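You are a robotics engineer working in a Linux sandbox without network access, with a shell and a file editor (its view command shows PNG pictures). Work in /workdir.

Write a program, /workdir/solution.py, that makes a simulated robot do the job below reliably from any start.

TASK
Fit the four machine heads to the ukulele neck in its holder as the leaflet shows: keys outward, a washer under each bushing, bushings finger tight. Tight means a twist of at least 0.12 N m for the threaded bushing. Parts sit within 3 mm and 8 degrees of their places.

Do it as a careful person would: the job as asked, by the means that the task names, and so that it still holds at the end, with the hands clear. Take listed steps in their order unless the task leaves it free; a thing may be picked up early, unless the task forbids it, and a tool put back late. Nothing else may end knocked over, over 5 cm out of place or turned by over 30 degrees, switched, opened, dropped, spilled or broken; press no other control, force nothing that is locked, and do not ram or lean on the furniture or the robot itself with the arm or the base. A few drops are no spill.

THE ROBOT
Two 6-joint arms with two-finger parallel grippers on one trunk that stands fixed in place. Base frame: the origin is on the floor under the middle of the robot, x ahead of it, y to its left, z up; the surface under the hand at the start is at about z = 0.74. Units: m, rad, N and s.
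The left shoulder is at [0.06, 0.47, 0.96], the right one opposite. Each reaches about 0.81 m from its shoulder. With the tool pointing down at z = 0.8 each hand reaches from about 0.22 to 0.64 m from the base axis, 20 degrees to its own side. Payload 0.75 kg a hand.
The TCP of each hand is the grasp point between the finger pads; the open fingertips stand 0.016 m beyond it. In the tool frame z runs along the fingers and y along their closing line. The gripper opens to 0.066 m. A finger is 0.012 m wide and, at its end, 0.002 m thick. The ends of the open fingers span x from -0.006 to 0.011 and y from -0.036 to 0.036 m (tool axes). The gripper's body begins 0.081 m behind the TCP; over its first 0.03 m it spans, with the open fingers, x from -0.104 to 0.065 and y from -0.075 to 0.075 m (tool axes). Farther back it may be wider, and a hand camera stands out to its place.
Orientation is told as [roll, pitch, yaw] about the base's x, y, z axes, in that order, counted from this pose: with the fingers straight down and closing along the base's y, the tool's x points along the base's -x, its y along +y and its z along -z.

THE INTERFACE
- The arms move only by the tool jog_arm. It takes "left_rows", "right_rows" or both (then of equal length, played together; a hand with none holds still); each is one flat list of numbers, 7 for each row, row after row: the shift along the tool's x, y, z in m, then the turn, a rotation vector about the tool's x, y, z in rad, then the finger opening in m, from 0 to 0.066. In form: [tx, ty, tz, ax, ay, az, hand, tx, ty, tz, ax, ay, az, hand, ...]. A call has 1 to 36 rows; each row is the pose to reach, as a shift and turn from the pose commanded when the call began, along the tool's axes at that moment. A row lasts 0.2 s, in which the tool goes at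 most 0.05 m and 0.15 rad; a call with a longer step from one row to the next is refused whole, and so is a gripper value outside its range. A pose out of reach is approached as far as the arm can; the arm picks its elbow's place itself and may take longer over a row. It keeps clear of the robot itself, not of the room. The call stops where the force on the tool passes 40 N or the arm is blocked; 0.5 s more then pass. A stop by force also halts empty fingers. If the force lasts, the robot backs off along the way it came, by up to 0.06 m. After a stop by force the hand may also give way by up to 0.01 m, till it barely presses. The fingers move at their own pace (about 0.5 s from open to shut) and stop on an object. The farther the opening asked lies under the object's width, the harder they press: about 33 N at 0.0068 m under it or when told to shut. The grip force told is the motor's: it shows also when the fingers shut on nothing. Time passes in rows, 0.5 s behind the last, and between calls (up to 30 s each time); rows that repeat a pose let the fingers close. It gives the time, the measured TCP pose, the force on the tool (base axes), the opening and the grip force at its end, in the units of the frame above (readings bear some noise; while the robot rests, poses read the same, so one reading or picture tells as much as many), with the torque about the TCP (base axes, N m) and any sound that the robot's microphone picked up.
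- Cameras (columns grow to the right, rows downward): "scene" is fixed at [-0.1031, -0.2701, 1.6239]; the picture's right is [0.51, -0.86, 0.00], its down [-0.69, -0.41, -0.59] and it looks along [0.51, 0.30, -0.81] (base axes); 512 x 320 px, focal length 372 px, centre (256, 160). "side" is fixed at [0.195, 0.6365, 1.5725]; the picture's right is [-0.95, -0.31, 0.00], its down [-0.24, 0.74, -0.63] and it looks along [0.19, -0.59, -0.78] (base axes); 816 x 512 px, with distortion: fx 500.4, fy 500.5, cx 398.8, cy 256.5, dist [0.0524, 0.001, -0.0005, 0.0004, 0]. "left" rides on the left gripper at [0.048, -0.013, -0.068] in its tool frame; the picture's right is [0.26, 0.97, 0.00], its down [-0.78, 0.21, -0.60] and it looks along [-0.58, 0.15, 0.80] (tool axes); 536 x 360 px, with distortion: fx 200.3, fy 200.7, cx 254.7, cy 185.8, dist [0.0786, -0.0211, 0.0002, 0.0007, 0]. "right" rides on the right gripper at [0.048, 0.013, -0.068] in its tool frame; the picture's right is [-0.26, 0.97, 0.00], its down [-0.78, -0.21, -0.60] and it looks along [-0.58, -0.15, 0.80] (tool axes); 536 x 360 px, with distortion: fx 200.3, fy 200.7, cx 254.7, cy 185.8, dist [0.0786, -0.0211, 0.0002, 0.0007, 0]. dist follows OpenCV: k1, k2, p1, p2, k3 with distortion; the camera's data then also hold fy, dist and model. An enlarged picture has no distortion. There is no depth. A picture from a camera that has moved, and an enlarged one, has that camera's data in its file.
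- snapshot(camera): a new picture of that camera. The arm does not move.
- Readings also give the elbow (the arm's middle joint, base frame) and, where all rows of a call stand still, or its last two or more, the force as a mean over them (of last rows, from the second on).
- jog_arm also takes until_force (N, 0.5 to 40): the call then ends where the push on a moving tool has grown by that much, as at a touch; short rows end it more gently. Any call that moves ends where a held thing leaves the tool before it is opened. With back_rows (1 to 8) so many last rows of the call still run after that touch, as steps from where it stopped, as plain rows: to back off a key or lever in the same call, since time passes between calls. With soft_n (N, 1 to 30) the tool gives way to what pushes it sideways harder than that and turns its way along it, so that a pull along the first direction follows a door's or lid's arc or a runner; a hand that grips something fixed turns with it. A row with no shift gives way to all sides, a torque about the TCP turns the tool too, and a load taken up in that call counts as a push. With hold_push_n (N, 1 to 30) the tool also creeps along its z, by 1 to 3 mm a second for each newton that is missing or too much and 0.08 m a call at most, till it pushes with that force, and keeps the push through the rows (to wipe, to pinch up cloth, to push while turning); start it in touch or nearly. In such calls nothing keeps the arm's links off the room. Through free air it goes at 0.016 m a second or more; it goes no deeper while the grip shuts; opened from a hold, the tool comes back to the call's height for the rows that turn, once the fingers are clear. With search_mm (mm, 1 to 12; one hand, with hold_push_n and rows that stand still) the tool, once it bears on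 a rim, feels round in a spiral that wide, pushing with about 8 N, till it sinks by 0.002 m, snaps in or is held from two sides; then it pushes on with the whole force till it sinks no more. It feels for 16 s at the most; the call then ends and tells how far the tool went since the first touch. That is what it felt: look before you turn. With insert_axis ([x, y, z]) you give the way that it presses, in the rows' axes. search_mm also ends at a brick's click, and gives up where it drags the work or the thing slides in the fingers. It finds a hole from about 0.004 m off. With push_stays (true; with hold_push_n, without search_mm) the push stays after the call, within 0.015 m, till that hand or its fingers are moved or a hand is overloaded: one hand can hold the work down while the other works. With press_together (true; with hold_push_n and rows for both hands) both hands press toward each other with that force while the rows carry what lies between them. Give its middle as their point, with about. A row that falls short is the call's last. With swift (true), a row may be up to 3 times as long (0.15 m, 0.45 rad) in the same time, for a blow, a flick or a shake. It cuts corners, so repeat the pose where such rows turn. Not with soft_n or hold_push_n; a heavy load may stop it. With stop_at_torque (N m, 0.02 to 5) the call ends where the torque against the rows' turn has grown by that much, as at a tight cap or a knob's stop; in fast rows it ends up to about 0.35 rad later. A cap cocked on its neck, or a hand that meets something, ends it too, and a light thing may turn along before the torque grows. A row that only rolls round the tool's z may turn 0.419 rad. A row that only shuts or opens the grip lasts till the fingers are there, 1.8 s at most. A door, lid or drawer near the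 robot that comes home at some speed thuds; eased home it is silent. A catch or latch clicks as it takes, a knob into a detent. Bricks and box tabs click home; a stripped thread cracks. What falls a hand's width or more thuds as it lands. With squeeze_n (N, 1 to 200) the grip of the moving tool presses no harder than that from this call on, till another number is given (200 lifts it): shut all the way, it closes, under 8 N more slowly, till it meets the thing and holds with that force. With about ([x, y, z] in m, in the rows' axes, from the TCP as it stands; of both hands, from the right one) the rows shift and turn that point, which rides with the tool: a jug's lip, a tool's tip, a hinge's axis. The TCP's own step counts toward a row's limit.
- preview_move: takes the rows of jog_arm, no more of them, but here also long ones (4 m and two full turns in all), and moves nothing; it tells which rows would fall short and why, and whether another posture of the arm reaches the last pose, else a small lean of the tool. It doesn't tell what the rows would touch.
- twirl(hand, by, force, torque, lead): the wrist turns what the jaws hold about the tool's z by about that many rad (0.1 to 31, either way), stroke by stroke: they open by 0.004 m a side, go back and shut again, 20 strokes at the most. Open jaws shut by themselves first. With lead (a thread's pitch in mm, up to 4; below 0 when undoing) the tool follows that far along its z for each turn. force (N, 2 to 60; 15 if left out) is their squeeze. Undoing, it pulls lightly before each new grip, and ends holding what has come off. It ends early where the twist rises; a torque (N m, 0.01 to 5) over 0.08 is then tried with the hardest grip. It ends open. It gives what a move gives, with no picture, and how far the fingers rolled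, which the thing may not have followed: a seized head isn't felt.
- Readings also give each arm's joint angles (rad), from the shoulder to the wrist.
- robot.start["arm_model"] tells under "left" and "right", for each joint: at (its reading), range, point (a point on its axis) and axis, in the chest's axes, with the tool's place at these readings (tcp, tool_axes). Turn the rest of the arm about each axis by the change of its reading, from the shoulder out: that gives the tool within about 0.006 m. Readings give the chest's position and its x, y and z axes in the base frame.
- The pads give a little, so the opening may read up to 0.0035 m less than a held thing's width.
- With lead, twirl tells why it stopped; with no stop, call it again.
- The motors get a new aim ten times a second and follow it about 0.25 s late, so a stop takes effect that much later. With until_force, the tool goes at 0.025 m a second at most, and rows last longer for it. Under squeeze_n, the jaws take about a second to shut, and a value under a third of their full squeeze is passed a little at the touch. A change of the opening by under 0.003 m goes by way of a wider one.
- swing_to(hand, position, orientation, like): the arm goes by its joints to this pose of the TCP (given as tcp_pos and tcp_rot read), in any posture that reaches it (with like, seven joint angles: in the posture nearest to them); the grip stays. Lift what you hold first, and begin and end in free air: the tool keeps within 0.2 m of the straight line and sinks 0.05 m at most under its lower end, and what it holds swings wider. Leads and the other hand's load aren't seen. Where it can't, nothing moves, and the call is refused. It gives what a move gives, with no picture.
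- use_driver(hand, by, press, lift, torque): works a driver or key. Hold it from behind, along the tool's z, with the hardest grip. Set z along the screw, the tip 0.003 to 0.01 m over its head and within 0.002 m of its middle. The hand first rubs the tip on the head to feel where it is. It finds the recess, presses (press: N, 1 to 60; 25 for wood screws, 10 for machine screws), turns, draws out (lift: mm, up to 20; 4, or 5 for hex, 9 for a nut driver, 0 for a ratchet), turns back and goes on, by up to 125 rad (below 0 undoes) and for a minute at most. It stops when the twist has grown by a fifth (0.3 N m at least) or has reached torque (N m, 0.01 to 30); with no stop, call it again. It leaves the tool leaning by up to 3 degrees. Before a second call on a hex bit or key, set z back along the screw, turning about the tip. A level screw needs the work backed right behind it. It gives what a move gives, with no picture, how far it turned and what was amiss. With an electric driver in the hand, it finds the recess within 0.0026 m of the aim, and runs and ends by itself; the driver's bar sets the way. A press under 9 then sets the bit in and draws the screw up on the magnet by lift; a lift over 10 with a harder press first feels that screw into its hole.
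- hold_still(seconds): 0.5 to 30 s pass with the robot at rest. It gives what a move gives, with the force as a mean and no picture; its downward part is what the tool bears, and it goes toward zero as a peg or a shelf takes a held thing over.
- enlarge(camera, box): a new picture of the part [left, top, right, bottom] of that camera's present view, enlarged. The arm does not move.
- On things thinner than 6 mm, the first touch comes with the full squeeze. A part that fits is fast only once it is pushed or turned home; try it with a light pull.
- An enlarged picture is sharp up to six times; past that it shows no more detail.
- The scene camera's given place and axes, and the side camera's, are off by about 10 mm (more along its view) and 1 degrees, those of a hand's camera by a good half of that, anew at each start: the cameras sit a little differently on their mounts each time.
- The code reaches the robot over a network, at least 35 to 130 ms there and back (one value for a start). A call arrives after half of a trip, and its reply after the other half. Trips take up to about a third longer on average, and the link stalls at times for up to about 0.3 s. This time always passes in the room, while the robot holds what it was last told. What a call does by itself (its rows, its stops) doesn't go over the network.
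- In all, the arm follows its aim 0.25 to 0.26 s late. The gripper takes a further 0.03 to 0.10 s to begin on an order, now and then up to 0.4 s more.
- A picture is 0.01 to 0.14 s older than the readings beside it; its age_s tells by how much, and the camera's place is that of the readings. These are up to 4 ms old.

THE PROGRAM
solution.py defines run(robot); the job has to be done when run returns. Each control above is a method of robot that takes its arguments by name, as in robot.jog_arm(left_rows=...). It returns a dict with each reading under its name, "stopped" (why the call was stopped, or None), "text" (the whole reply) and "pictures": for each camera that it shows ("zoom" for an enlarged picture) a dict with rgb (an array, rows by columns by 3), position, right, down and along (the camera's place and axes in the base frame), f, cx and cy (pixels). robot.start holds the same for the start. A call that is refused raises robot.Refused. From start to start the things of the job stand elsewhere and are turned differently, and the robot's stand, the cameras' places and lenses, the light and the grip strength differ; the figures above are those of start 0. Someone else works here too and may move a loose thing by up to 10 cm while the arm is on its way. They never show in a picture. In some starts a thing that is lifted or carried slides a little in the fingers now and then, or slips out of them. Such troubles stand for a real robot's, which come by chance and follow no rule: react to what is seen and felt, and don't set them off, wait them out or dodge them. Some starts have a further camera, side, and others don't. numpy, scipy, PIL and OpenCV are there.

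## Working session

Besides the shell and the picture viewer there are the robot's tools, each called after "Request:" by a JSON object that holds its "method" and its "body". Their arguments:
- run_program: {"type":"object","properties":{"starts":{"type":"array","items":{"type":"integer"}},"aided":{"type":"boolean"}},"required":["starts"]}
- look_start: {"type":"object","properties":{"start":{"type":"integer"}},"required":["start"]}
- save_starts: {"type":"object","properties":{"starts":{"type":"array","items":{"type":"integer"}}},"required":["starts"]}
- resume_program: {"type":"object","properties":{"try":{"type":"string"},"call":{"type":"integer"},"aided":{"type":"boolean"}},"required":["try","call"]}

Start 0 reads:
time: 0.0
left_tcp_pos: [0.2821, 0.0602, 1.0425]
left_tcp_rot: [0.014, 0.007, -0.006]
left_force: [-0.5, -0.1, -0.4]
left_torque: [-0.04, 0.02, 0.01]
left_finger_gap: 0.0659
left_grasp_force: 0.0
left_joint angles: [1.075, 0.396, 0.0, 1.079, 0.0, 1.682, 1.068]
left_elbow: [0.1411, 0.3202, 1.214]
right_tcp_pos: [0.3615, -0.3024, 1.0011]
right_tcp_rot: [-0.007, 0.01, 0.003]
right_force: [0.4, 0.1, -0.5]
right_torque: [-0.06, 0.02, 0.0]
right_finger_gap: 0.0659
right_grasp_force: 0.0
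right_joint angles: [0.508, -0.019, 0.0, 1.792, 0.0, 1.382, 0.504]
right_elbow: [0.107, -0.4442, 1.2611]
chest position: [0.0001, -0.0, 0.96]
chest axes: [[1.0, -0.0002, 0.0], [0.0002, 1.0, 0.0], [0.0, 0.0, 1.0]]
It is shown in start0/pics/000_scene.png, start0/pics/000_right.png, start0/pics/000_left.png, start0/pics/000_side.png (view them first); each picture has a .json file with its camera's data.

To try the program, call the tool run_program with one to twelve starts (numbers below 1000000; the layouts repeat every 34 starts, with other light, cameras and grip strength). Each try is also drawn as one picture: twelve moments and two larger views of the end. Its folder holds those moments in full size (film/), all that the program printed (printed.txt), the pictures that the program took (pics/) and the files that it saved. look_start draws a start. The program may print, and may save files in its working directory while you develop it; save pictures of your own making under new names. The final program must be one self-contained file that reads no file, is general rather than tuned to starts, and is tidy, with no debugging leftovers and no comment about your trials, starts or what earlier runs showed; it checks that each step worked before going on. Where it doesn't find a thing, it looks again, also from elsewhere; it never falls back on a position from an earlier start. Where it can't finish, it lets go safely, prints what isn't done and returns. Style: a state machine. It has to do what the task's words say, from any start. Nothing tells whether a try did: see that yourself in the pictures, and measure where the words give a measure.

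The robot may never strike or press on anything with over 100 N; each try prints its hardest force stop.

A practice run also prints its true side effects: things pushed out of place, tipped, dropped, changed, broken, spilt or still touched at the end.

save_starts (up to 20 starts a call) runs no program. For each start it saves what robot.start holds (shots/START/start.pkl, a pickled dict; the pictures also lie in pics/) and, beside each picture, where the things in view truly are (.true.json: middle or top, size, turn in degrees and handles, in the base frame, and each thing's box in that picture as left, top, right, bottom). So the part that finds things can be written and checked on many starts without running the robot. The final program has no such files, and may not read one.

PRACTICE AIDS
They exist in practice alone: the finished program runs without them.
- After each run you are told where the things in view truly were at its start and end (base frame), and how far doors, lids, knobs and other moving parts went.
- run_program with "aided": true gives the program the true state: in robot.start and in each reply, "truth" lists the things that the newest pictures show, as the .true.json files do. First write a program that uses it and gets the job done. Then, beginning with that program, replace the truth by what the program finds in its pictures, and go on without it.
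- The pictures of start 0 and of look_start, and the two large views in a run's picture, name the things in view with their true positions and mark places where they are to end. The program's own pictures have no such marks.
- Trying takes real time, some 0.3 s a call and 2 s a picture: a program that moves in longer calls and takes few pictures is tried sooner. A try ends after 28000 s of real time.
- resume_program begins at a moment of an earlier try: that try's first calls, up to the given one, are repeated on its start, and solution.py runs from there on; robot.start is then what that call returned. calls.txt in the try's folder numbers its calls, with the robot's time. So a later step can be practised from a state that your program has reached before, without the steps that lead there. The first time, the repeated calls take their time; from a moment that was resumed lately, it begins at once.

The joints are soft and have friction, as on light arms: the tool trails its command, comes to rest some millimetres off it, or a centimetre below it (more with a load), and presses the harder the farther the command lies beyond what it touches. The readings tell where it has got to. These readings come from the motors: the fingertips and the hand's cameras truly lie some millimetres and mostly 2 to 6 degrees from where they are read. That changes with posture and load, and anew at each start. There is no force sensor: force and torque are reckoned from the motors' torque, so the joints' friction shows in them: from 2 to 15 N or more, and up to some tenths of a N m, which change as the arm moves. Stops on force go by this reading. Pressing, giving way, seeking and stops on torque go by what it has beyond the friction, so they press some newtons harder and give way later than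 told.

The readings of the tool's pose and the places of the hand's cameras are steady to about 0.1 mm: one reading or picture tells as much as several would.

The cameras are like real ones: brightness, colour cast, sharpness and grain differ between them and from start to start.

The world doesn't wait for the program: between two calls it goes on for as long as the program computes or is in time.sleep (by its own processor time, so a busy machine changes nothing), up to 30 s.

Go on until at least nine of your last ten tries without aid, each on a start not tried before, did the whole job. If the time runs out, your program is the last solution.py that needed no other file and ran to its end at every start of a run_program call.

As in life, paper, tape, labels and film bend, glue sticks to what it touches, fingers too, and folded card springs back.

```bash
cd /workdir; ls -laR . | head -50; for f in start0/pics/*.json; do echo $f; cat $f; echo; done; nproc; free -g; python3 -V; pip list 2>/dev/null
```

```text
.:
total 16
drwxr-xr-x  4 agent agent 4096 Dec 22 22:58 .
drwxr-xr-x 22 root  root  4096 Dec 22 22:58 ..
drwxr-xr-x  2 agent agent 4096 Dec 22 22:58 pics
drwxr-xr-x  3 agent agent 4096 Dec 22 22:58 start0

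./pics:
total 8
drwxr-xr-x 2 agent agent 4096 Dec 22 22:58 .
drwxr-xr-x 4 agent agent 4096 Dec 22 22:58 ..

./start0:
total 12
drwxr-xr-x 3 agent agent 4096 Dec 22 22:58 .
drwxr-xr-x 4 agent agent 4096 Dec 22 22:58 ..
drwxr-xr-x 2 agent agent 4096 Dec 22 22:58 pics

./start0/pics:
total 1452
drwxr-xr-x 2 agent agent   4096 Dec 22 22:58 .
drwxr-xr-x 3 agent agent   4096 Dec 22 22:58 ..
-rw-r--r-- 1 agent agent    275 Jan  1  1970 000_left.json
-rw-r--r-- 1 agent agent 328987 Jan  1  1970 000_left.png
-rw-r--r-- 1 agent agent    279 Jan  1  1970 000_right.json
-rw-r--r-- 1 agent agent 253668 Jan  1  1970 000_right.png
-rw-r--r-- 1 agent agent    198 Jan  1  1970 000_scene.json
-rw-r--r-- 1 agent agent 274858 Jan  1  1970 000_scene.png
-rw-r--r-- 1 agent agent    271 Jan  1  1970 000_side.json
-rw-r--r-- 1 agent agent 596939 Jan  1  1970 000_side.png
start0/pics/000_left.json
{"position": [0.2344, 0.0463, 1.1103], "right": [-0.2524, 0.9674, 0.0167], "down": [0.7804, 0.1933, 0.5946], "along": [0.572, 0.1631, -0.8038], "f": 200.3, "cx": 254.7, "cy": 185.8, "fy": 200.7, "dist": [0.0786, -0.0211, 0.0002, 0.0007, 0], "model": "radial", "age_s": 0.025}
start0/pics/000_right.json
{"position": [0.3161, -0.2896, 1.0694], "right": [0.2515, 0.9678, -0.0082], "down": [0.7826, -0.1984, 0.5901], "along": [0.5694, -0.1548, -0.8073], "f": 200.3, "cx": 254.7, "cy": 185.8, "fy": 200.7, "dist": [0.0786, -0.0211, 0.0002, 0.0007, 0], "model": "radial", "age_s": 0.048}
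start0/pics/000_scene.json
{"position": [-0.1031, -0.2701, 1.6239], "right": [0.5109, -0.8597, 0.0], "down": [-0.6941, -0.4125, -0.59], "along": [0.5072, 0.3014, -0.8074], "f": 371.5, "cx": 256.0, "cy": 160.0, "age_s": 0.036}
start0/pics/000_side.json
{"position": [0.195, 0.6365, 1.5725], "right": [-0.9508, -0.3097, 0.0], "down": [-0.2416, 0.7417, -0.6258], "along": [0.1938, -0.595, -0.78], "f": 500.4, "cx": 398.8, "cy": 256.5, "fy": 500.5, "dist": [0.0524, 0.001, -0.0005, 0.0004, 0], "model": "radial", "age_s": 0.03}
2
               total        used        free      shared  buff/cache   available
Mem:               3           0           3           0           0           3
Swap:              0           0           0
Python 3.13.15
```

View /workdir/start0/pics/000_scene.png

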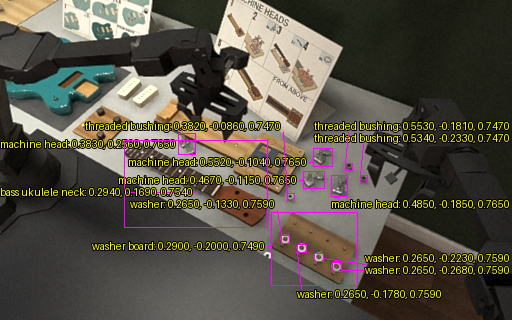

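View /workdir/start0/pics/000_side.png

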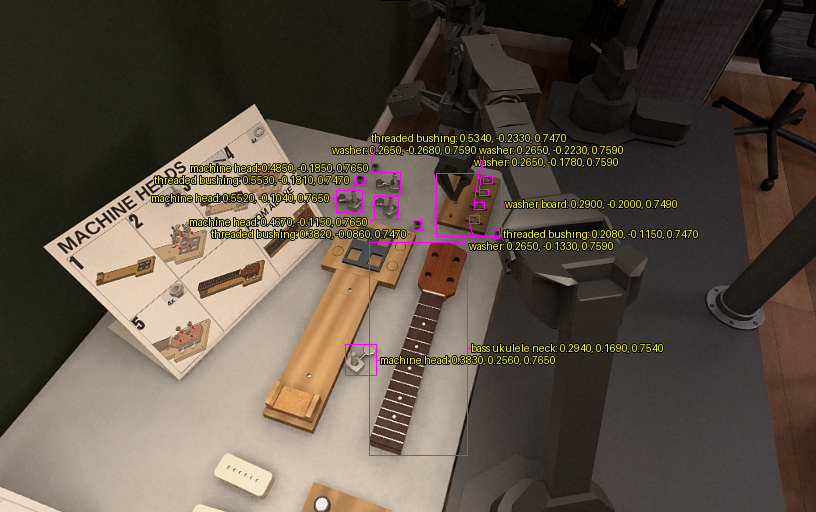

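View /workdir/start0/pics/000_left.png

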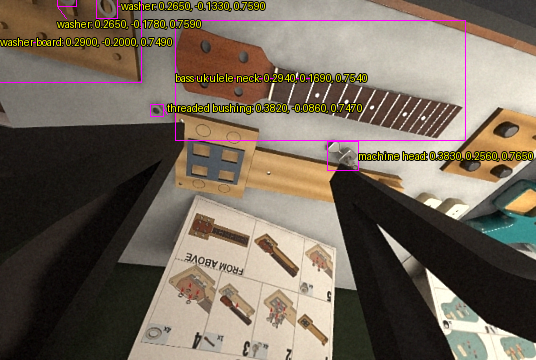

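View /workdir/start0/pics/000_right.png

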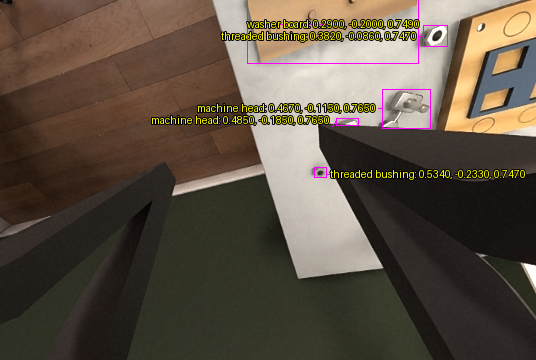

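Request:
{"method": "save_starts", "body": {"starts": [0,1,2,3,4,5,6,7,8,9,10,11,12,13,14,15,16]}}

```text
shots/0: start.pkl, pics/000_scene.true.json, pics/000_right.true.json, pics/000_left.true.json, pics/000_side.true.json
shots/1: start.pkl, pics/000_scene.true.json, pics/000_right.true.json, pics/000_left.true.json, pics/000_side.true.json
shots/2: start.pkl, pics/000_scene.true.json, pics/000_right.true.json, pics/000_left.true.json, pics/000_side.true.json
shots/3: start.pkl, pics/000_scene.true.json, pics/000_right.true.json, pics/000_left.true.json, pics/000_side.true.json
shots/4: start.pkl, pics/000_scene.true.json, pics/000_right.true.json, pics/000_left.true.json, pics/000_side.true.json
shots/5: start.pkl, pics/000_scene.true.json, pics/000_right.true.json, pics/000_left.true.json, pics/000_side.true.json
shots/6: start.pkl, pics/000_scene.true.json, pics/000_right.true.json, pics/000_left.true.json, pics/000_side.true.json
shots/7: start.pkl, pics/000_scene.true.json, pics/000_right.true.json, pics/000_left.true.json, pics/000_side.true.json
shots/8: start.pkl, pics/000_scene.true.json, pics/000_right.true.json, pics/000_left.true.json, pics/000_side.true.json
shots/9: start.pkl, pics/000_scene.true.json, pics/000_right.true.json, pics/000_left.true.json, pics/000_side.true.json
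shots/10: start.pkl, pics/000_scene.true.json, pics/000_right.true.json, pics/000_left.true.json, pics/000_side.true.json
shots/11: start.pkl, pics/000_scene.true.json, pics/000_right.true.json, pics/000_left.true.json, pics/000_side.true.json
shots/12: start.pkl, pics/000_scene.true.json, pics/000_right.true.json, pics/000_left.true.json, pics/000_side.true.json
shots/13: start.pkl, pics/000_scene.true.json, pics/000_right.true.json, pics/000_left.true.json, pics/000_side.true.json
shots/14: start.pkl, pics/000_scene.true.json, pics/000_right.true.json, pics/000_left.true.json, pics/000_side.true.json
shots/15: start.pkl, pics/000_scene.true.json, pics/000_right.true.json, pics/000_left.true.json, pics/000_side.true.json
shots/16: start.pkl, pics/000_scene.true.json, pics/000_right.true.json, pics/000_left.true.json, pics/000_side.true.json
```

```bash
cd /workdir; cat > solution.py <<'EOF'
import pickle
def run(robot):
    s = robot.start
    print({k:v for k,v in s.items() if k not in ('pictures',)})
    print([m for m in dir(robot) if not m.startswith('__')])
    for cam, box in [('side',[40,100,330,390]),('side',[80,200,220,320]),('side',[140,150,280,270]),('side',[100,290,240,390]),('side',[190,170,330,310]),('side',[310,190,450,310]),('side',[320,150,450,240]),('side',[420,160,520,250]),('side',[250,340,400,460]),('scene',[210,0,340,150]),('scene',[265,85,335,145]),('scene',[215,10,285,80]),('scene',[265,30,335,100])]:
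        r = robot.enlarge(camera=cam, box=box)
        print(r['text'])
        print({k:(v if k!='rgb' else v.shape) for k,v in r['pictures']['zoom'].items()})
EOF
```

```text
(no output)
```

Request:
{"method": "run_program", "body": {"starts": [0], "aided": true}}

```text
start 0: the program ran to its end; ended at 1 s after 13 calls; force stops 0; side effects: none; picture: runs/002_start0/film.png
truly, at the start (base frame, m): machine head middle [0.552, -0.104, 0.765], turned -102.0 degrees; machine head middle [0.383, 0.256, 0.765], turned 158.0 degrees; machine head middle [0.485, -0.185, 0.765], turned -84.0 degrees; machine head middle [0.467, -0.115, 0.765], turned -118.0 degrees; bass ukulele neck middle [0.294, 0.169, 0.754], turned -89.0 degrees; washer middle [0.265, -0.133, 0.759], turned -90.0 degrees; washer middle [0.265, -0.178, 0.759], turned -90.0 degrees; washer middle [0.265, -0.223, 0.759], turned -90.0 degrees; washer middle [0.265, -0.268, 0.759], turned -90.0 degrees; threaded bushing middle [0.534, -0.233, 0.747], turned 40.0 degrees; threaded bushing middle [0.553, -0.181, 0.747], turned 40.0 degrees; threaded bushing middle [0.208, -0.115, 0.747], turned -159.0 degrees; threaded bushing middle [0.382, -0.086, 0.747], turned -115.0 degrees; washer board middle [0.29, -0.2, 0.749], turned -90.0 degrees
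truly, at the end (base frame, m): machine head middle [0.552, -0.104, 0.765], turned -102.0 degrees; machine head middle [0.383, 0.256, 0.765], turned 158.0 degrees; machine head middle [0.485, -0.185, 0.765], turned -84.0 degrees; machine head middle [0.467, -0.115, 0.765], turned -118.0 degrees; bass ukulele neck middle [0.294, 0.169, 0.754], turned -89.0 degrees; washer middle [0.265, -0.133, 0.759], turned -90.0 degrees; washer middle [0.265, -0.178, 0.759], turned -90.0 degrees; washer middle [0.265, -0.223, 0.759], turned -90.0 degrees; washer middle [0.265, -0.268, 0.759], turned -90.0 degrees; threaded bushing middle [0.534, -0.233, 0.747], turned 40.0 degrees; threaded bushing middle [0.553, -0.181, 0.747], turned 40.0 degrees; threaded bushing middle [0.208, -0.115, 0.747], turned -159.0 degrees; threaded bushing middle [0.382, -0.086, 0.747], turned -115.0 degrees; washer board middle [0.29, -0.2, 0.749], turned -90.0 degrees
.0, 'cx': 911.1, 'cy': 314.9, 'age_s': 0.031, 'rgb': (510, 816, 3)}
4.25 times; it has an f, cx and cy of its own
{'position': array([0.195 , 0.6365, 1.5725]), 'right': array([-0.9508, -0.3097,  0.    ]), 'down': array([-0.2416,  0.7417, -0.6258]), 'along': array([ 0.1938, -0.595 , -0.78  ]), 'f': 2129.2, 'cx': 487.6, 'cy': 282.3, 'age_s': 0.048, 'rgb': (510, 816, 3)}
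5.68 times; it has an f, cx and cy of its own
{'position': array([0.195 , 0.6365, 1.5725]), 'right': array([-0.9508, -0.3097,  0.    ]), 'down': array([-0.2416,  0.7417, -0.6258]), 'along': array([ 0.1938, -0.595 , -0.78  ]), 'f': 2843.4, 'cx': 486.2, 'cy': 603.3, 'age_s': 0.041, 'rgb': (510, 816, 3)}
5.68 times; it has an f, cx and cy of its own
{'position': array([0.195 , 0.6365, 1.5725]), 'right': array([-0.9508, -0.3097,  0.    ]), 'down': array([-0.2416,  0.7417, -0.6258]), 'along': array([ 0.1938, -0.595 , -0.78  ]), 'f': 2843.4, 'cx': 4.5, 'cy': 546.7, 'age_s': 0.034, 'rgb': (510, 816, 3)}
4.29 times; it has an f, cx and cy of its own
{'position': array([0.195 , 0.6365, 1.5725]), 'right': array([-0.9508, -0.3097,  0.    ]), 'down': array([-0.2416,  0.7417, -0.6258]), 'along': array([ 0.1938, -0.595 , -0.78  ]), 'f': 2147.7, 'cx': 722.9, 'cy': -356.5, 'age_s': 0.051, 'rgb': (510, 816, 3)}
2.13 times; it has an f, cx and cy of its own
{'position': array([-0.1031, -0.2701,  1.6239]), 'right': array([ 0.5109, -0.8597,  0.    ]), 'down': array([-0.6941, -0.4125, -0.59  ]), 'along': array([ 0.5072,  0.3014, -0.8074]), 'f': 792.5, 'cx': 215.5, 'cy': 341.3, 'age_s': 0.027, 'rgb': (320, 512, 3)}
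5.33 times; it has an f, cx and cy of its own
{'position': array([-0.1031, -0.2701,  1.6239]), 'right': array([ 0.5109, -0.8597,  0.    ]), 'down': array([-0.6941, -0.4125, -0.59  ]), 'along': array([ 0.5072,  0.3014, -0.8074]), 'f': 1981.2, 'cx': 21.3, 'cy': 400.0, 'age_s': 0.044, 'rgb': (320, 512, 3)}
4.57 times; it has an f, cx and cy of its own
{'position': array([-0.1031, -0.2701,  1.6239]), 'right': array([ 0.5109, -0.8597,  0.    ]), 'down': array([-0.6941, -0.4125, -0.59  ]), 'along': array([ 0.5072,  0.3014, -0.8074]), 'f': 1698.2, 'cx': 283.4, 'cy': 685.7, 'age_s': 0.027, 'rgb': (320, 512, 3)}
4.57 times; it has an f, cx and cy of its own
{'position': array([-0.1031, -0.2701,  1.6239]), 'right': array([ 0.5109, -0.8597,  0.    ]), 'down': array([-0.6941, -0.4125, -0.59  ]), 'along': array([ 0.5072,  0.3014, -0.8074]), 'f': 1698.2, 'cx': 54.9, 'cy': 594.3, 'age_s': 0.044, 'rgb': (320, 512, 3)}
```

```bash
cd /workdir; ls -R runs | head -80; head -c 6000 runs/002_start0/printed.txt; cat shots/0/pics/000_side.true.json
```

```text
runs:
002_start0

runs/002_start0:
calls.txt
film
film.png
pics
printed.txt
solution.py

runs/002_start0/film:
00_0s.png
01_0s.png
02_0s.png
03_0s.png
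04_0s.png
05_0s.png
06_1s.png
07_1s.png
08_1s.png
09_1s.png
10_1s.png
11_1s.png

runs/002_start0/pics:
000_left.json
000_left.png
000_right.json
000_right.png
000_scene.json
000_scene.png
000_side.json
000_side.png
001_zoom.json
001_zoom.png
002_zoom.json
002_zoom.png
003_zoom.json
003_zoom.png
004_zoom.json
004_zoom.png
005_zoom.json
005_zoom.png
006_zoom.json
006_zoom.png
007_zoom.json
007_zoom.png
008_zoom.json
008_zoom.png
009_zoom.json
009_zoom.png
010_zoom.json
010_zoom.png
011_zoom.json
011_zoom.png
012_zoom.json
012_zoom.png
013_zoom.json
013_zoom.png
{'stopped': None, 'text': 'time: 0.0\nleft_tcp_pos: [0.2821, 0.0602, 1.0425]\nleft_tcp_rot: [0.014, 0.007, -0.006]\nleft_force: [-0.5, -0.1, -0.4]\nleft_torque: [-0.04, 0.02, 0.01]\nleft_finger_gap: 0.0659\nleft_grasp_force: 0.0\nleft_joint angles: [1.075, 0.396, 0.0, 1.079, 0.0, 1.682, 1.068]\nleft_elbow: [0.1411, 0.3202, 1.214]\nright_tcp_pos: [0.3615, -0.3024, 1.0011]\nright_tcp_rot: [-0.007, 0.01, 0.003]\nright_force: [0.4, 0.1, -0.5]\nright_torque: [-0.06, 0.02, 0.0]\nright_finger_gap: 0.0659\nright_grasp_force: 0.0\nright_joint angles: [0.508, -0.019, 0.0, 1.792, 0.0, 1.382, 0.504]\nright_elbow: [0.107, -0.4442, 1.2611]\nchest position: [0.0001, -0.0, 0.96]\nchest axes: [[1.0, -0.0002, 0.0], [0.0002, 1.0, 0.0], [0.0, 0.0, 1.0]]', 'time': 0.0, 'left_tcp_pos': [0.2821, 0.0602, 1.0425], 'left_tcp_rot': [0.014, 0.007, -0.006], 'left_force': [-0.5, -0.1, -0.4], 'left_torque': [-0.04, 0.02, 0.01], 'left_finger_gap': 0.0659, 'left_grasp_force': 0.0, 'left_joint angles': [1.075, 0.396, 0.0, 1.079, 0.0, 1.682, 1.068], 'left_elbow': [0.1411, 0.3202, 1.214], 'right_tcp_pos': [0.3615, -0.3024, 1.0011], 'right_tcp_rot': [-0.007, 0.01, 0.003], 'right_force': [0.4, 0.1, -0.5], 'right_torque': [-0.06, 0.02, 0.0], 'right_finger_gap':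 0.0659, 'right_grasp_force': 0.0, 'right_joint angles': [0.508, -0.019, 0.0, 1.792, 0.0, 1.382, 0.504], 'right_elbow': [0.107, -0.4442, 1.2611], 'chest position': [0.0001, -0.0, 0.96], 'chest axes': [[1.0, -0.0002, 0.0], [0.0002, 1.0, 0.0], [0.0, 0.0, 1.0]], 'truth': [{'name': 'machine head', 'centre': [0.552, -0.104, 0.765], 'size': [0.03, 0.058, 0.05], 'yaw': -102.0, 'tilt': 0, 'foot_top_z': [0.74, 0.79]}, {'name': 'machine head', 'centre': [0.383, 0.256, 0.765], 'size': [0.03, 0.058, 0.05], 'yaw': 158.0, 'tilt': 0, 'foot_top_z': [0.74, 0.79]}, {'name': 'machine head', 'centre': [0.485, -0.185, 0.765], 'size': [0.03, 0.058, 0.05], 'yaw': -84.0, 'tilt': 0, 'foot_top_z': [0.74, 0.79]}, {'name': 'machine head', 'centre': [0.467, -0.115, 0.765], 'size': [0.03, 0.058, 0.05], 'yaw': -118.0, 'tilt': 0, 'foot_top_z': [0.74, 0.79]}, {'name': 'bass ukulele neck', 'centre': [0.294, 0.169, 0.754], 'size': [0.446, 0.082, 0.028], 'yaw': -89.0, 'tilt': 0, 'foot_top_z': [0.74, 0.768]}, {'name': 'washer', 'centre': [0.265, -0.133, 0.759], 'size': [0.021, 0.021, 0.002], 'yaw': -90.0, 'tilt': 0, 'foot_top_z': [0.758, 0.76]}, {'name': 'washer', 'centre': [0.265, -0.178, 0.759], 'size': [0.021, 0.021, 0.002], 'yaw': -90.0, 'tilt': 0, 'foot_top_z': [0.758, 0.76]}, {'name': 'washer', 'centre': [0.265, -0.223, 0.759], 'size': [0.021, 0.021, 0.002], 'yaw': -90.0, 'tilt': 0, 'foot_top_z': [0.758, 0.76]}, {'name': 'washer', 'centre': [0.265, -0.268, 0.759], 'size': [0.021, 0.021, 0.002], 'yaw': -90.0, 'tilt': 0, 'foot_top_z': [0.758, 0.76]}, {'name': 'threaded bushing', 'centre': [0.534, -0.233, 0.747], 'size': [0.017, 0.02, 0.014], 'yaw': 40.0, 'tilt': 0, 'foot_top_z': [0.74, 0.753]}, {'name': 'threaded bushing', 'centre': [0.553, -0.181, 0.747], 'size': [0.017, 0.02, 0.014], 'yaw': 40.0, 'tilt':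 0, 'foot_top_z': [0.74, 0.753]}, {'name': 'threaded bushing', 'centre': [0.208, -0.115, 0.747], 'size': [0.017, 0.02, 0.014], 'yaw': -159.0, 'tilt': 0, 'foot_top_z': [0.74, 0.753]}, {'name': 'threaded bushing', 'centre': [0.382, -0.086, 0.747], 'size': [0.017, 0.02, 0.014], 'yaw': -115.0, 'tilt': 0, 'foot_top_z': [0.74, 0.753]}, {'name': 'washer board', 'centre': [0.29, -0.2, 0.749], 'size': [0.18, 0.11, 0.018], 'yaw': -90.0, 'tilt': 0, 'foot_top_z': [0.74, 0.758]}], 'arm_model': {'left': {'at': [1.07425, 0.39654, 0.0, 1.07931, 0.00017, 1.68232, 1.06867], 'range': [[-3.05433, 3.05433], [-1.81514, 1.22173], [0.0, 0.0], [0.03491, 3.10669], [-3.05433, 3.05433], [-1.8326, 2.19911], [-3.05433, 3.05433]], 'point': [[0.06, 0.47, -0.048], [0.06, 0.47, 0.0], [0.06, 0.47, 0.0], [0.1414, 0.3198, 0.2537], [0.2362, 0.1448, 0.2727], [0.2836, 0.0572, 0.2822], [0.2828, 0.0588, 0.1774]], 'axis': [[0.0, 0.0, -1.0], [0.8793, 0.4764, 0.0], [0.0, 0.0, 0.0], [0.8793, 0.4764, 0.0], [-0.4742, 0.8753, -0.0948], [0.8793, 0.4763, -0.0001], [0.008, -0.0145, 0.9999]], 'slides': [False, False, False, False, False, False, False], 'tcp': [0.2821, 0.0601, 0.0824], 'tool_axes': [[-1.0, 0.0048, 0.0073], [0.0049, 0.9999, 0.0144], [-0.0072, 0.0145, -0.9999]]}, 'right': {'at': [0.50789, -0.01955, 0.0, 1.79245, -0.00035, 1.38195, 0.50405], 'range': [[-3.05433, 3.05433], [-1.81514, 1.22173], [0.0, 0.0], [0.03491, 3.10669], [-3.05433, 3.05433], [-1.8326, 2.19911], [-3.05433, 3.05433]], 'point': [[0.06, -0.47, -0.0481], [0.06, -0.47, 0.0], [0.06, -0.47, 0.0], [0.1069, -0.4439, 0.3011], [0.2781, -0.3486, 0.261], [0.3637, -0.301, 0.2409], [0.3625, -0.3017, 0.1362]], 'axis': [[0.0, 0.0, 1.0], [-0.4863, 0.8738, 0.0], [0.0, 0.0, 0.0], [-0.4863, 0.8738, 0.0], [0.856, 0.4764, -0.2006], [-0.4864, 0.8737, -0.0004], [-0.0113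, -0.0068, -0.9999]], 'slides': [False, False, False, False, False, False, False], 'tcp': [0.3615, -0.3023, 0.0412], 'tool_axes': [[-0.9999, -0.0031, 0.0105], [-0.0032, 1.0, -0.0067], [-0.0105, -0.0068, -0.9999]]}}}
['Refused', '_answer', '_n', 'start']
1.77 times; it has an f, cx and cy of its own
{'position': array([0.195 , 0.6365, 1.5725]), 'right': array([-0.9508, -0.3097,  0.    ]), 'down': array([-0.2416,  0.7417, -0.6258]), 'along': array([ 0.1938, -0.595 , -0.78  ]), 'f': 884.9, 'cx': 715.3, 'cy': 274.9, 'age_s': 0.034, 'rgb': (510, 816, 3)}
4.28 times; it has an f, cx and cy of its own
{'position': array([0.195 , 0.6365, 1.5725]), 'right': array([-0.9508, -0.3097,  0.    ]), 'down': array([-0.2416,  0.7417, -0.6258]), 'along': array([ 0.1938, -0.595 , -0.78  ]), 'f': 2143.4, 'cx': 1457.5, 'cy': 239.8, 'age_s': 0.027, 'rgb': (510, 816, 3)}
4.27 times; it has an f, cx and cy of its own
{'position': array([0.195 , 0.6365, 1.5725]), 'right': array([-0.9508, -0.3097,  0.    ]), 'down': array([-0.2416,  0.7417, -0.6258]), 'along': array([ 0.1938, -0.595 , -0.78  ]), 'f': 2137.7, 'cx': 1206.0, 'cy': 452.2, 'age_s': 0.021, 'rgb': {"time_s": 0.0, "things": [{"name": "machine head", "centre": [0.552, -0.104, 0.765], "size": [0.03, 0.058, 0.05], "yaw": -102.0, "tilt": 0, "foot_top_z": [0.74, 0.79], "box": [336, 190, 362, 212]}, {"name": "machine head", "centre": [0.383, 0.256, 0.765], "size": [0.03, 0.058, 0.05], "yaw": 158.0, "tilt": 0, "foot_top_z": [0.74, 0.79], "box": [345, 344, 376, 375]}, {"name": "machine head", "centre": [0.485, -0.185, 0.765], "size": [0.03, 0.058, 0.05], "yaw": -84.0, "tilt": 0, "foot_top_z": [0.74, 0.79], "box": [375, 172, 400, 193]}, {"name": "machine head", "centre": [0.467, -0.115, 0.765], "size": [0.03, 0.058, 0.05], "yaw": -118.0, "tilt": 0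, "foot_top_z": [0.74, 0.79], "box": [374, 196, 398, 219]}, {"name": "bass ukulele neck", "centre": [0.294, 0.169, 0.754], "size": [0.446, 0.082, 0.028], "yaw": -89.0, "tilt": 0, "foot_top_z": [0.74, 0.768], "box": [369, 242, 467, 455]}, {"name": "washer", "centre": [0.265, -0.133, 0.759], "size": [0.021, 0.021, 0.002], "yaw": -90.0, "tilt": 0, "foot_top_z": [0.758, 0.76], "box": [469, 215, 479, 223]}, {"name": "washer", "centre": [0.265, -0.178, 0.759], "size": [0.021, 0.021, 0.002], "yaw": -90.0, "tilt": 0, "foot_top_z": [0.758, 0.76], "box": [474, 202, 484, 209]}, {"name": "washer", "centre": [0.265, -0.223, 0.759], "size": [0.021, 0.021, 0.002], "yaw": -90.0, "tilt": 0, "foot_top_z": [0.758, 0.76], "box": [479, 189, 488, 195]}, {"name": "washer", "centre": [0.265, -0.268, 0.759], "size": [0.021, 0.021, 0.002], "yaw": -90.0, "tilt": 0, "foot_top_z": [0.758, 0.76], "box": [483, 176, 492, 183]}, {"name": "threaded bushing", "centre": [0.534, -0.233, 0.747], "size": [0.017, 0.02, 0.014], "yaw": 40.0, "tilt": 0, "foot_top_z": [0.74, 0.753], "box": [371, 163, 379, 172]}, {"name": "threaded bushing", "centre": [0.553, -0.181, 0.747], "size": [0.017, 0.02, 0.014], "yaw": 40.0, "tilt": 0, "foot_top_z": [0.74, 0.753], "box": [356, 175, 364, 184]}, {"name": "threaded bushing", "centre": [0.208, -0.115, 0.747], "size": [0.017, 0.02, 0.014], "yaw": -159.0, "tilt": 0, "foot_top_z": [0.74, 0.753], "box": [493, 230, 499, 238]}, {"name": "threaded bushing", "centre": [0.382, -0.086, 0.747], "size": [0.017, 0.02, 0.014], "yaw": -115.0, "tilt": 0, "foot_top_z": [0.74, 0.753], "box": [413, 220, 422, 230]}, {"name": "washer board", "centre": [0.29, -0.2, 0.749], "size": [0.18, 0.11, 0.018], "yaw": -90.0, "tilt": 0, "foot_top_z": [0.74, 0.758], "box": [436, 173, 501, 236]}]}
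```

View /workdir/runs/002_start0/pics/001_zoom.png

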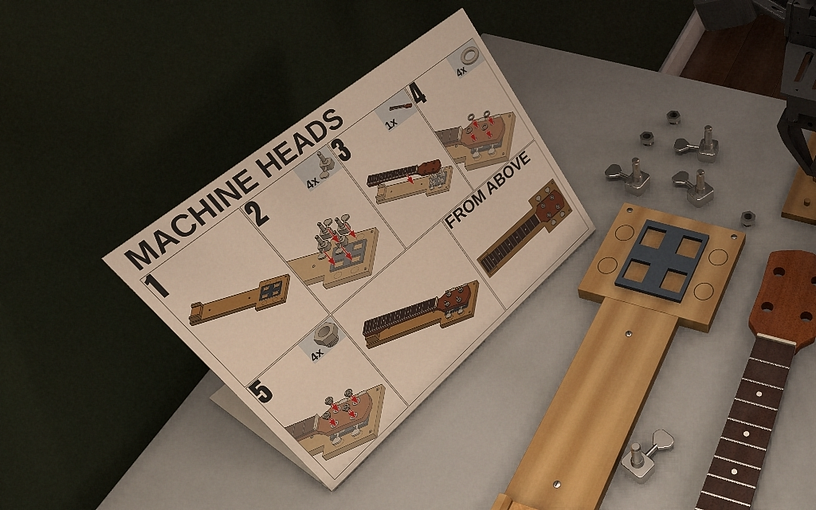

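View /workdir/runs/002_start0/pics/003_zoom.png

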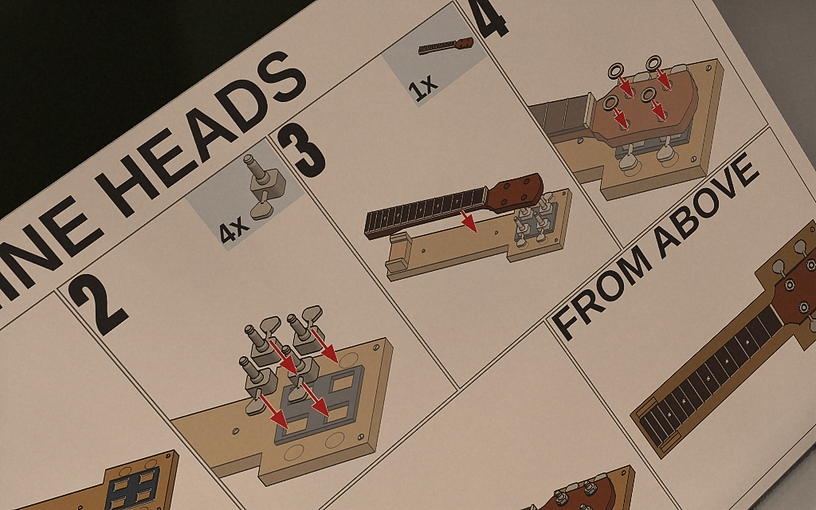

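View /workdir/runs/002_start0/pics/006_zoom.png

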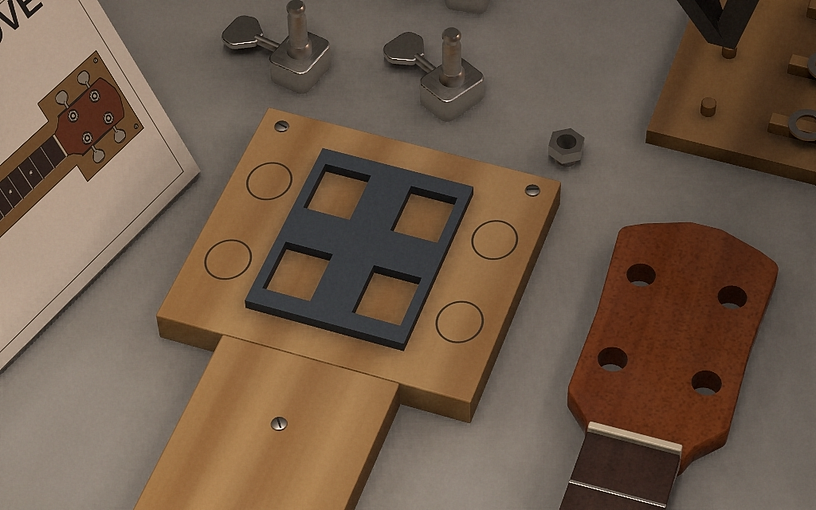

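View /workdir/runs/002_start0/pics/010_zoom.png

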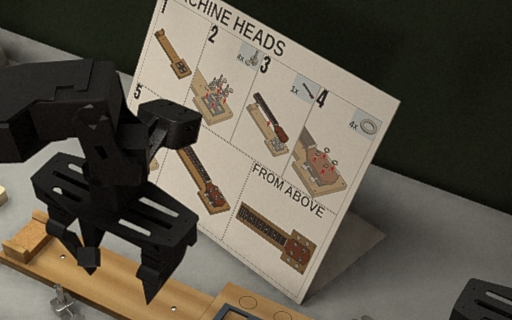

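View /workdir/runs/002_start0/pics/007_zoom.png

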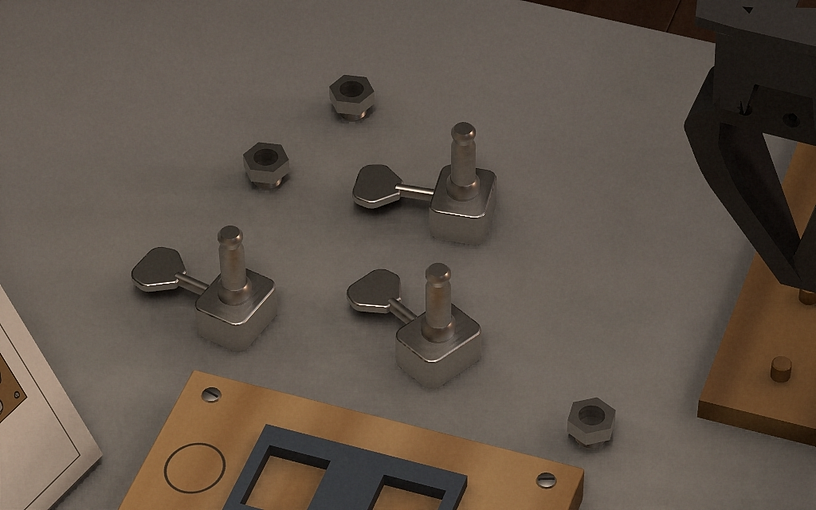

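View /workdir/runs/002_start0/pics/008_zoom.png

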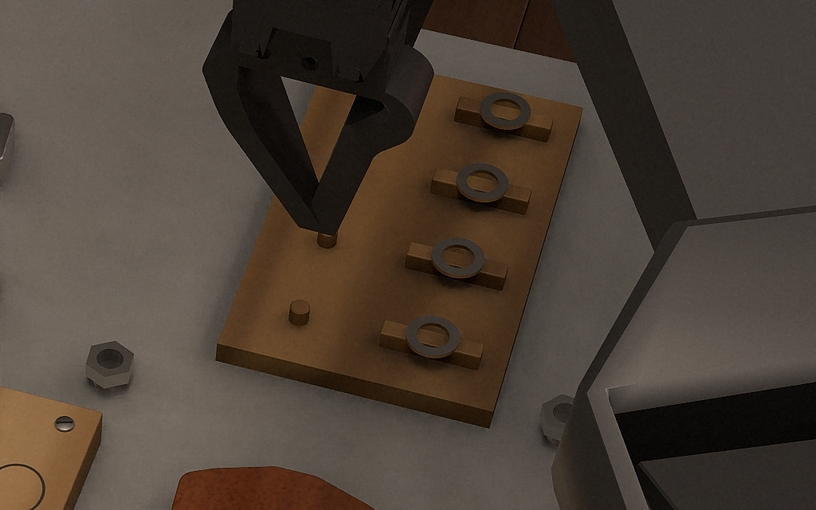

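View /workdir/runs/002_start0/pics/009_zoom.png

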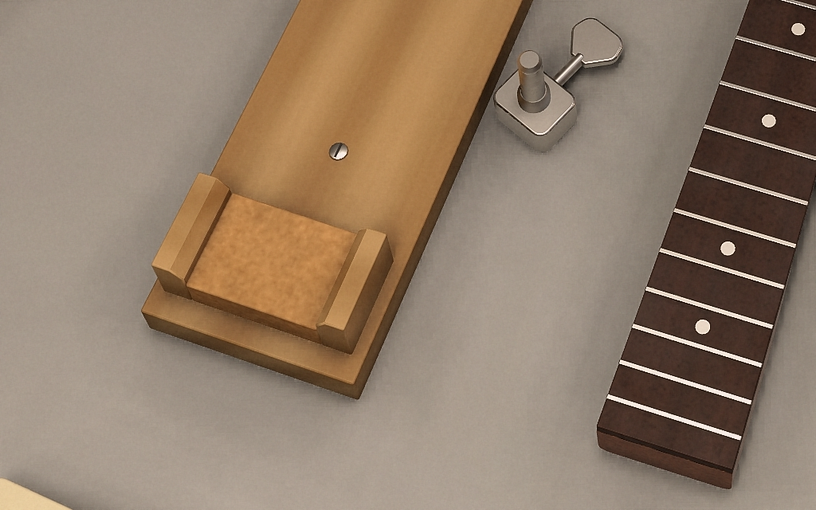

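View /workdir/runs/002_start0/pics/004_zoom.png

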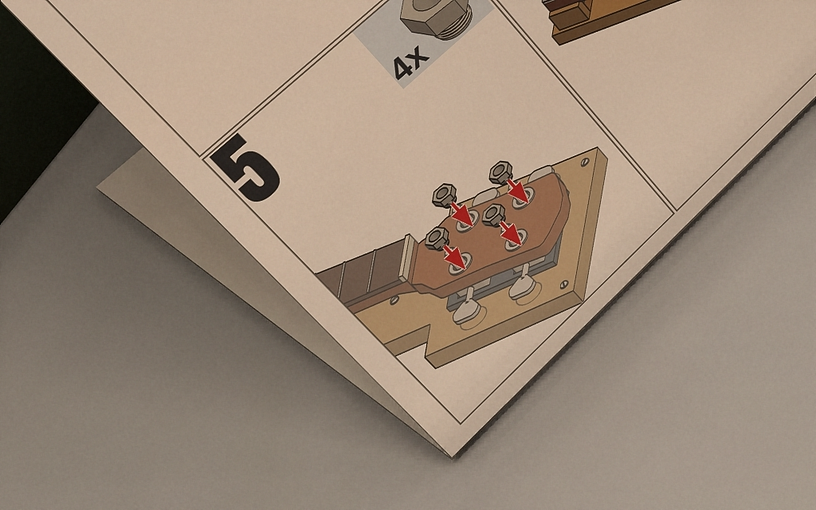

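View /workdir/runs/002_start0/film.png

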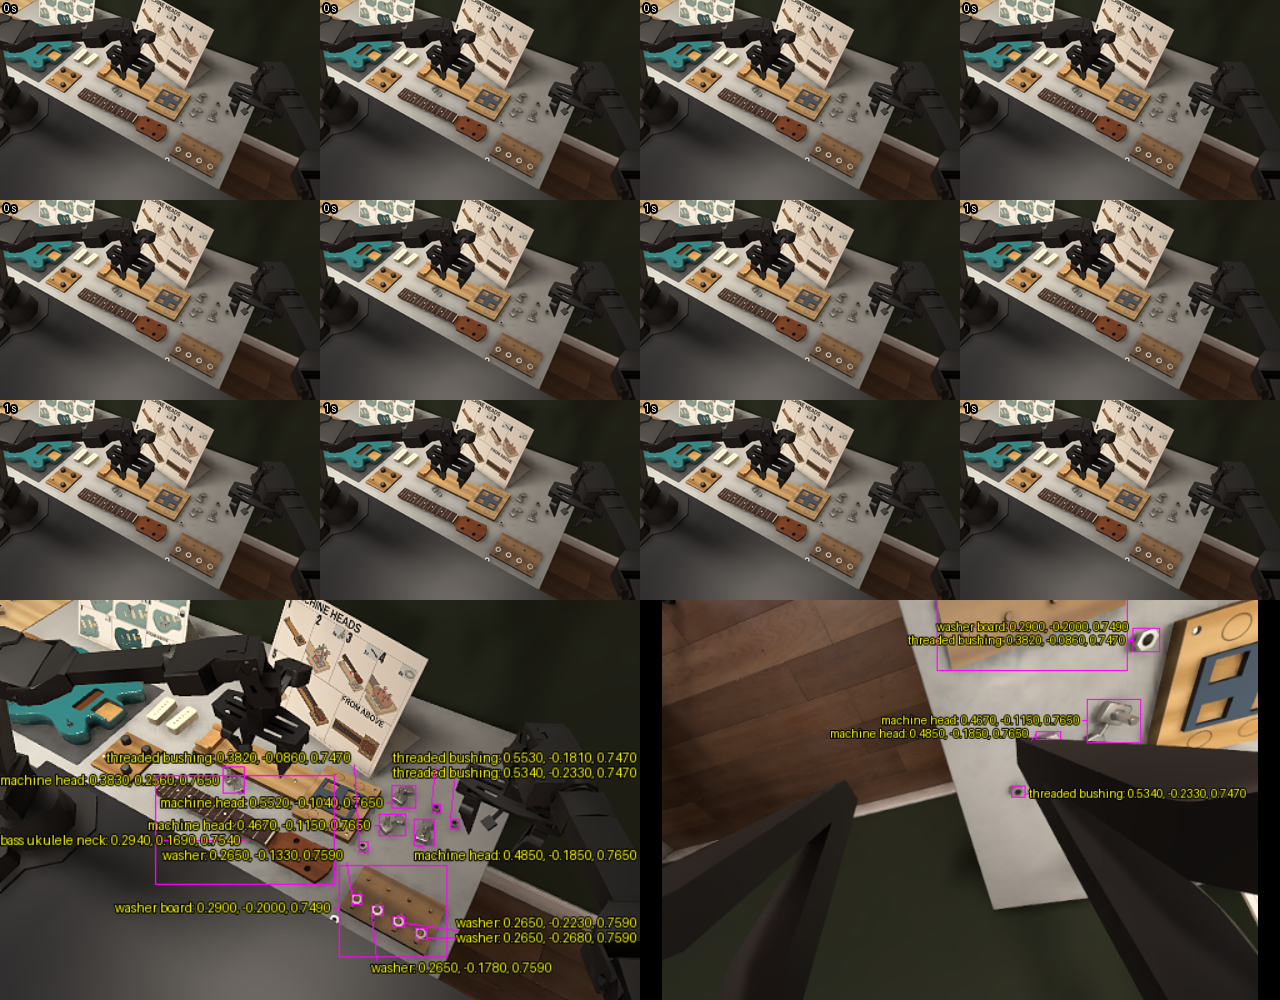

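Request:
{"method": "save_starts", "body": {"starts": [17,18,19]}}

```text
shots/17: start.pkl, pics/000_scene.true.json, pics/000_right.true.json, pics/000_left.true.json, pics/000_side.true.json
shots/18: start.pkl, pics/000_scene.true.json, pics/000_right.true.json, pics/000_left.true.json, pics/000_side.true.json
shots/19: start.pkl, pics/000_scene.true.json, pics/000_right.true.json, pics/000_left.true.json, pics/000_side.true.json
```

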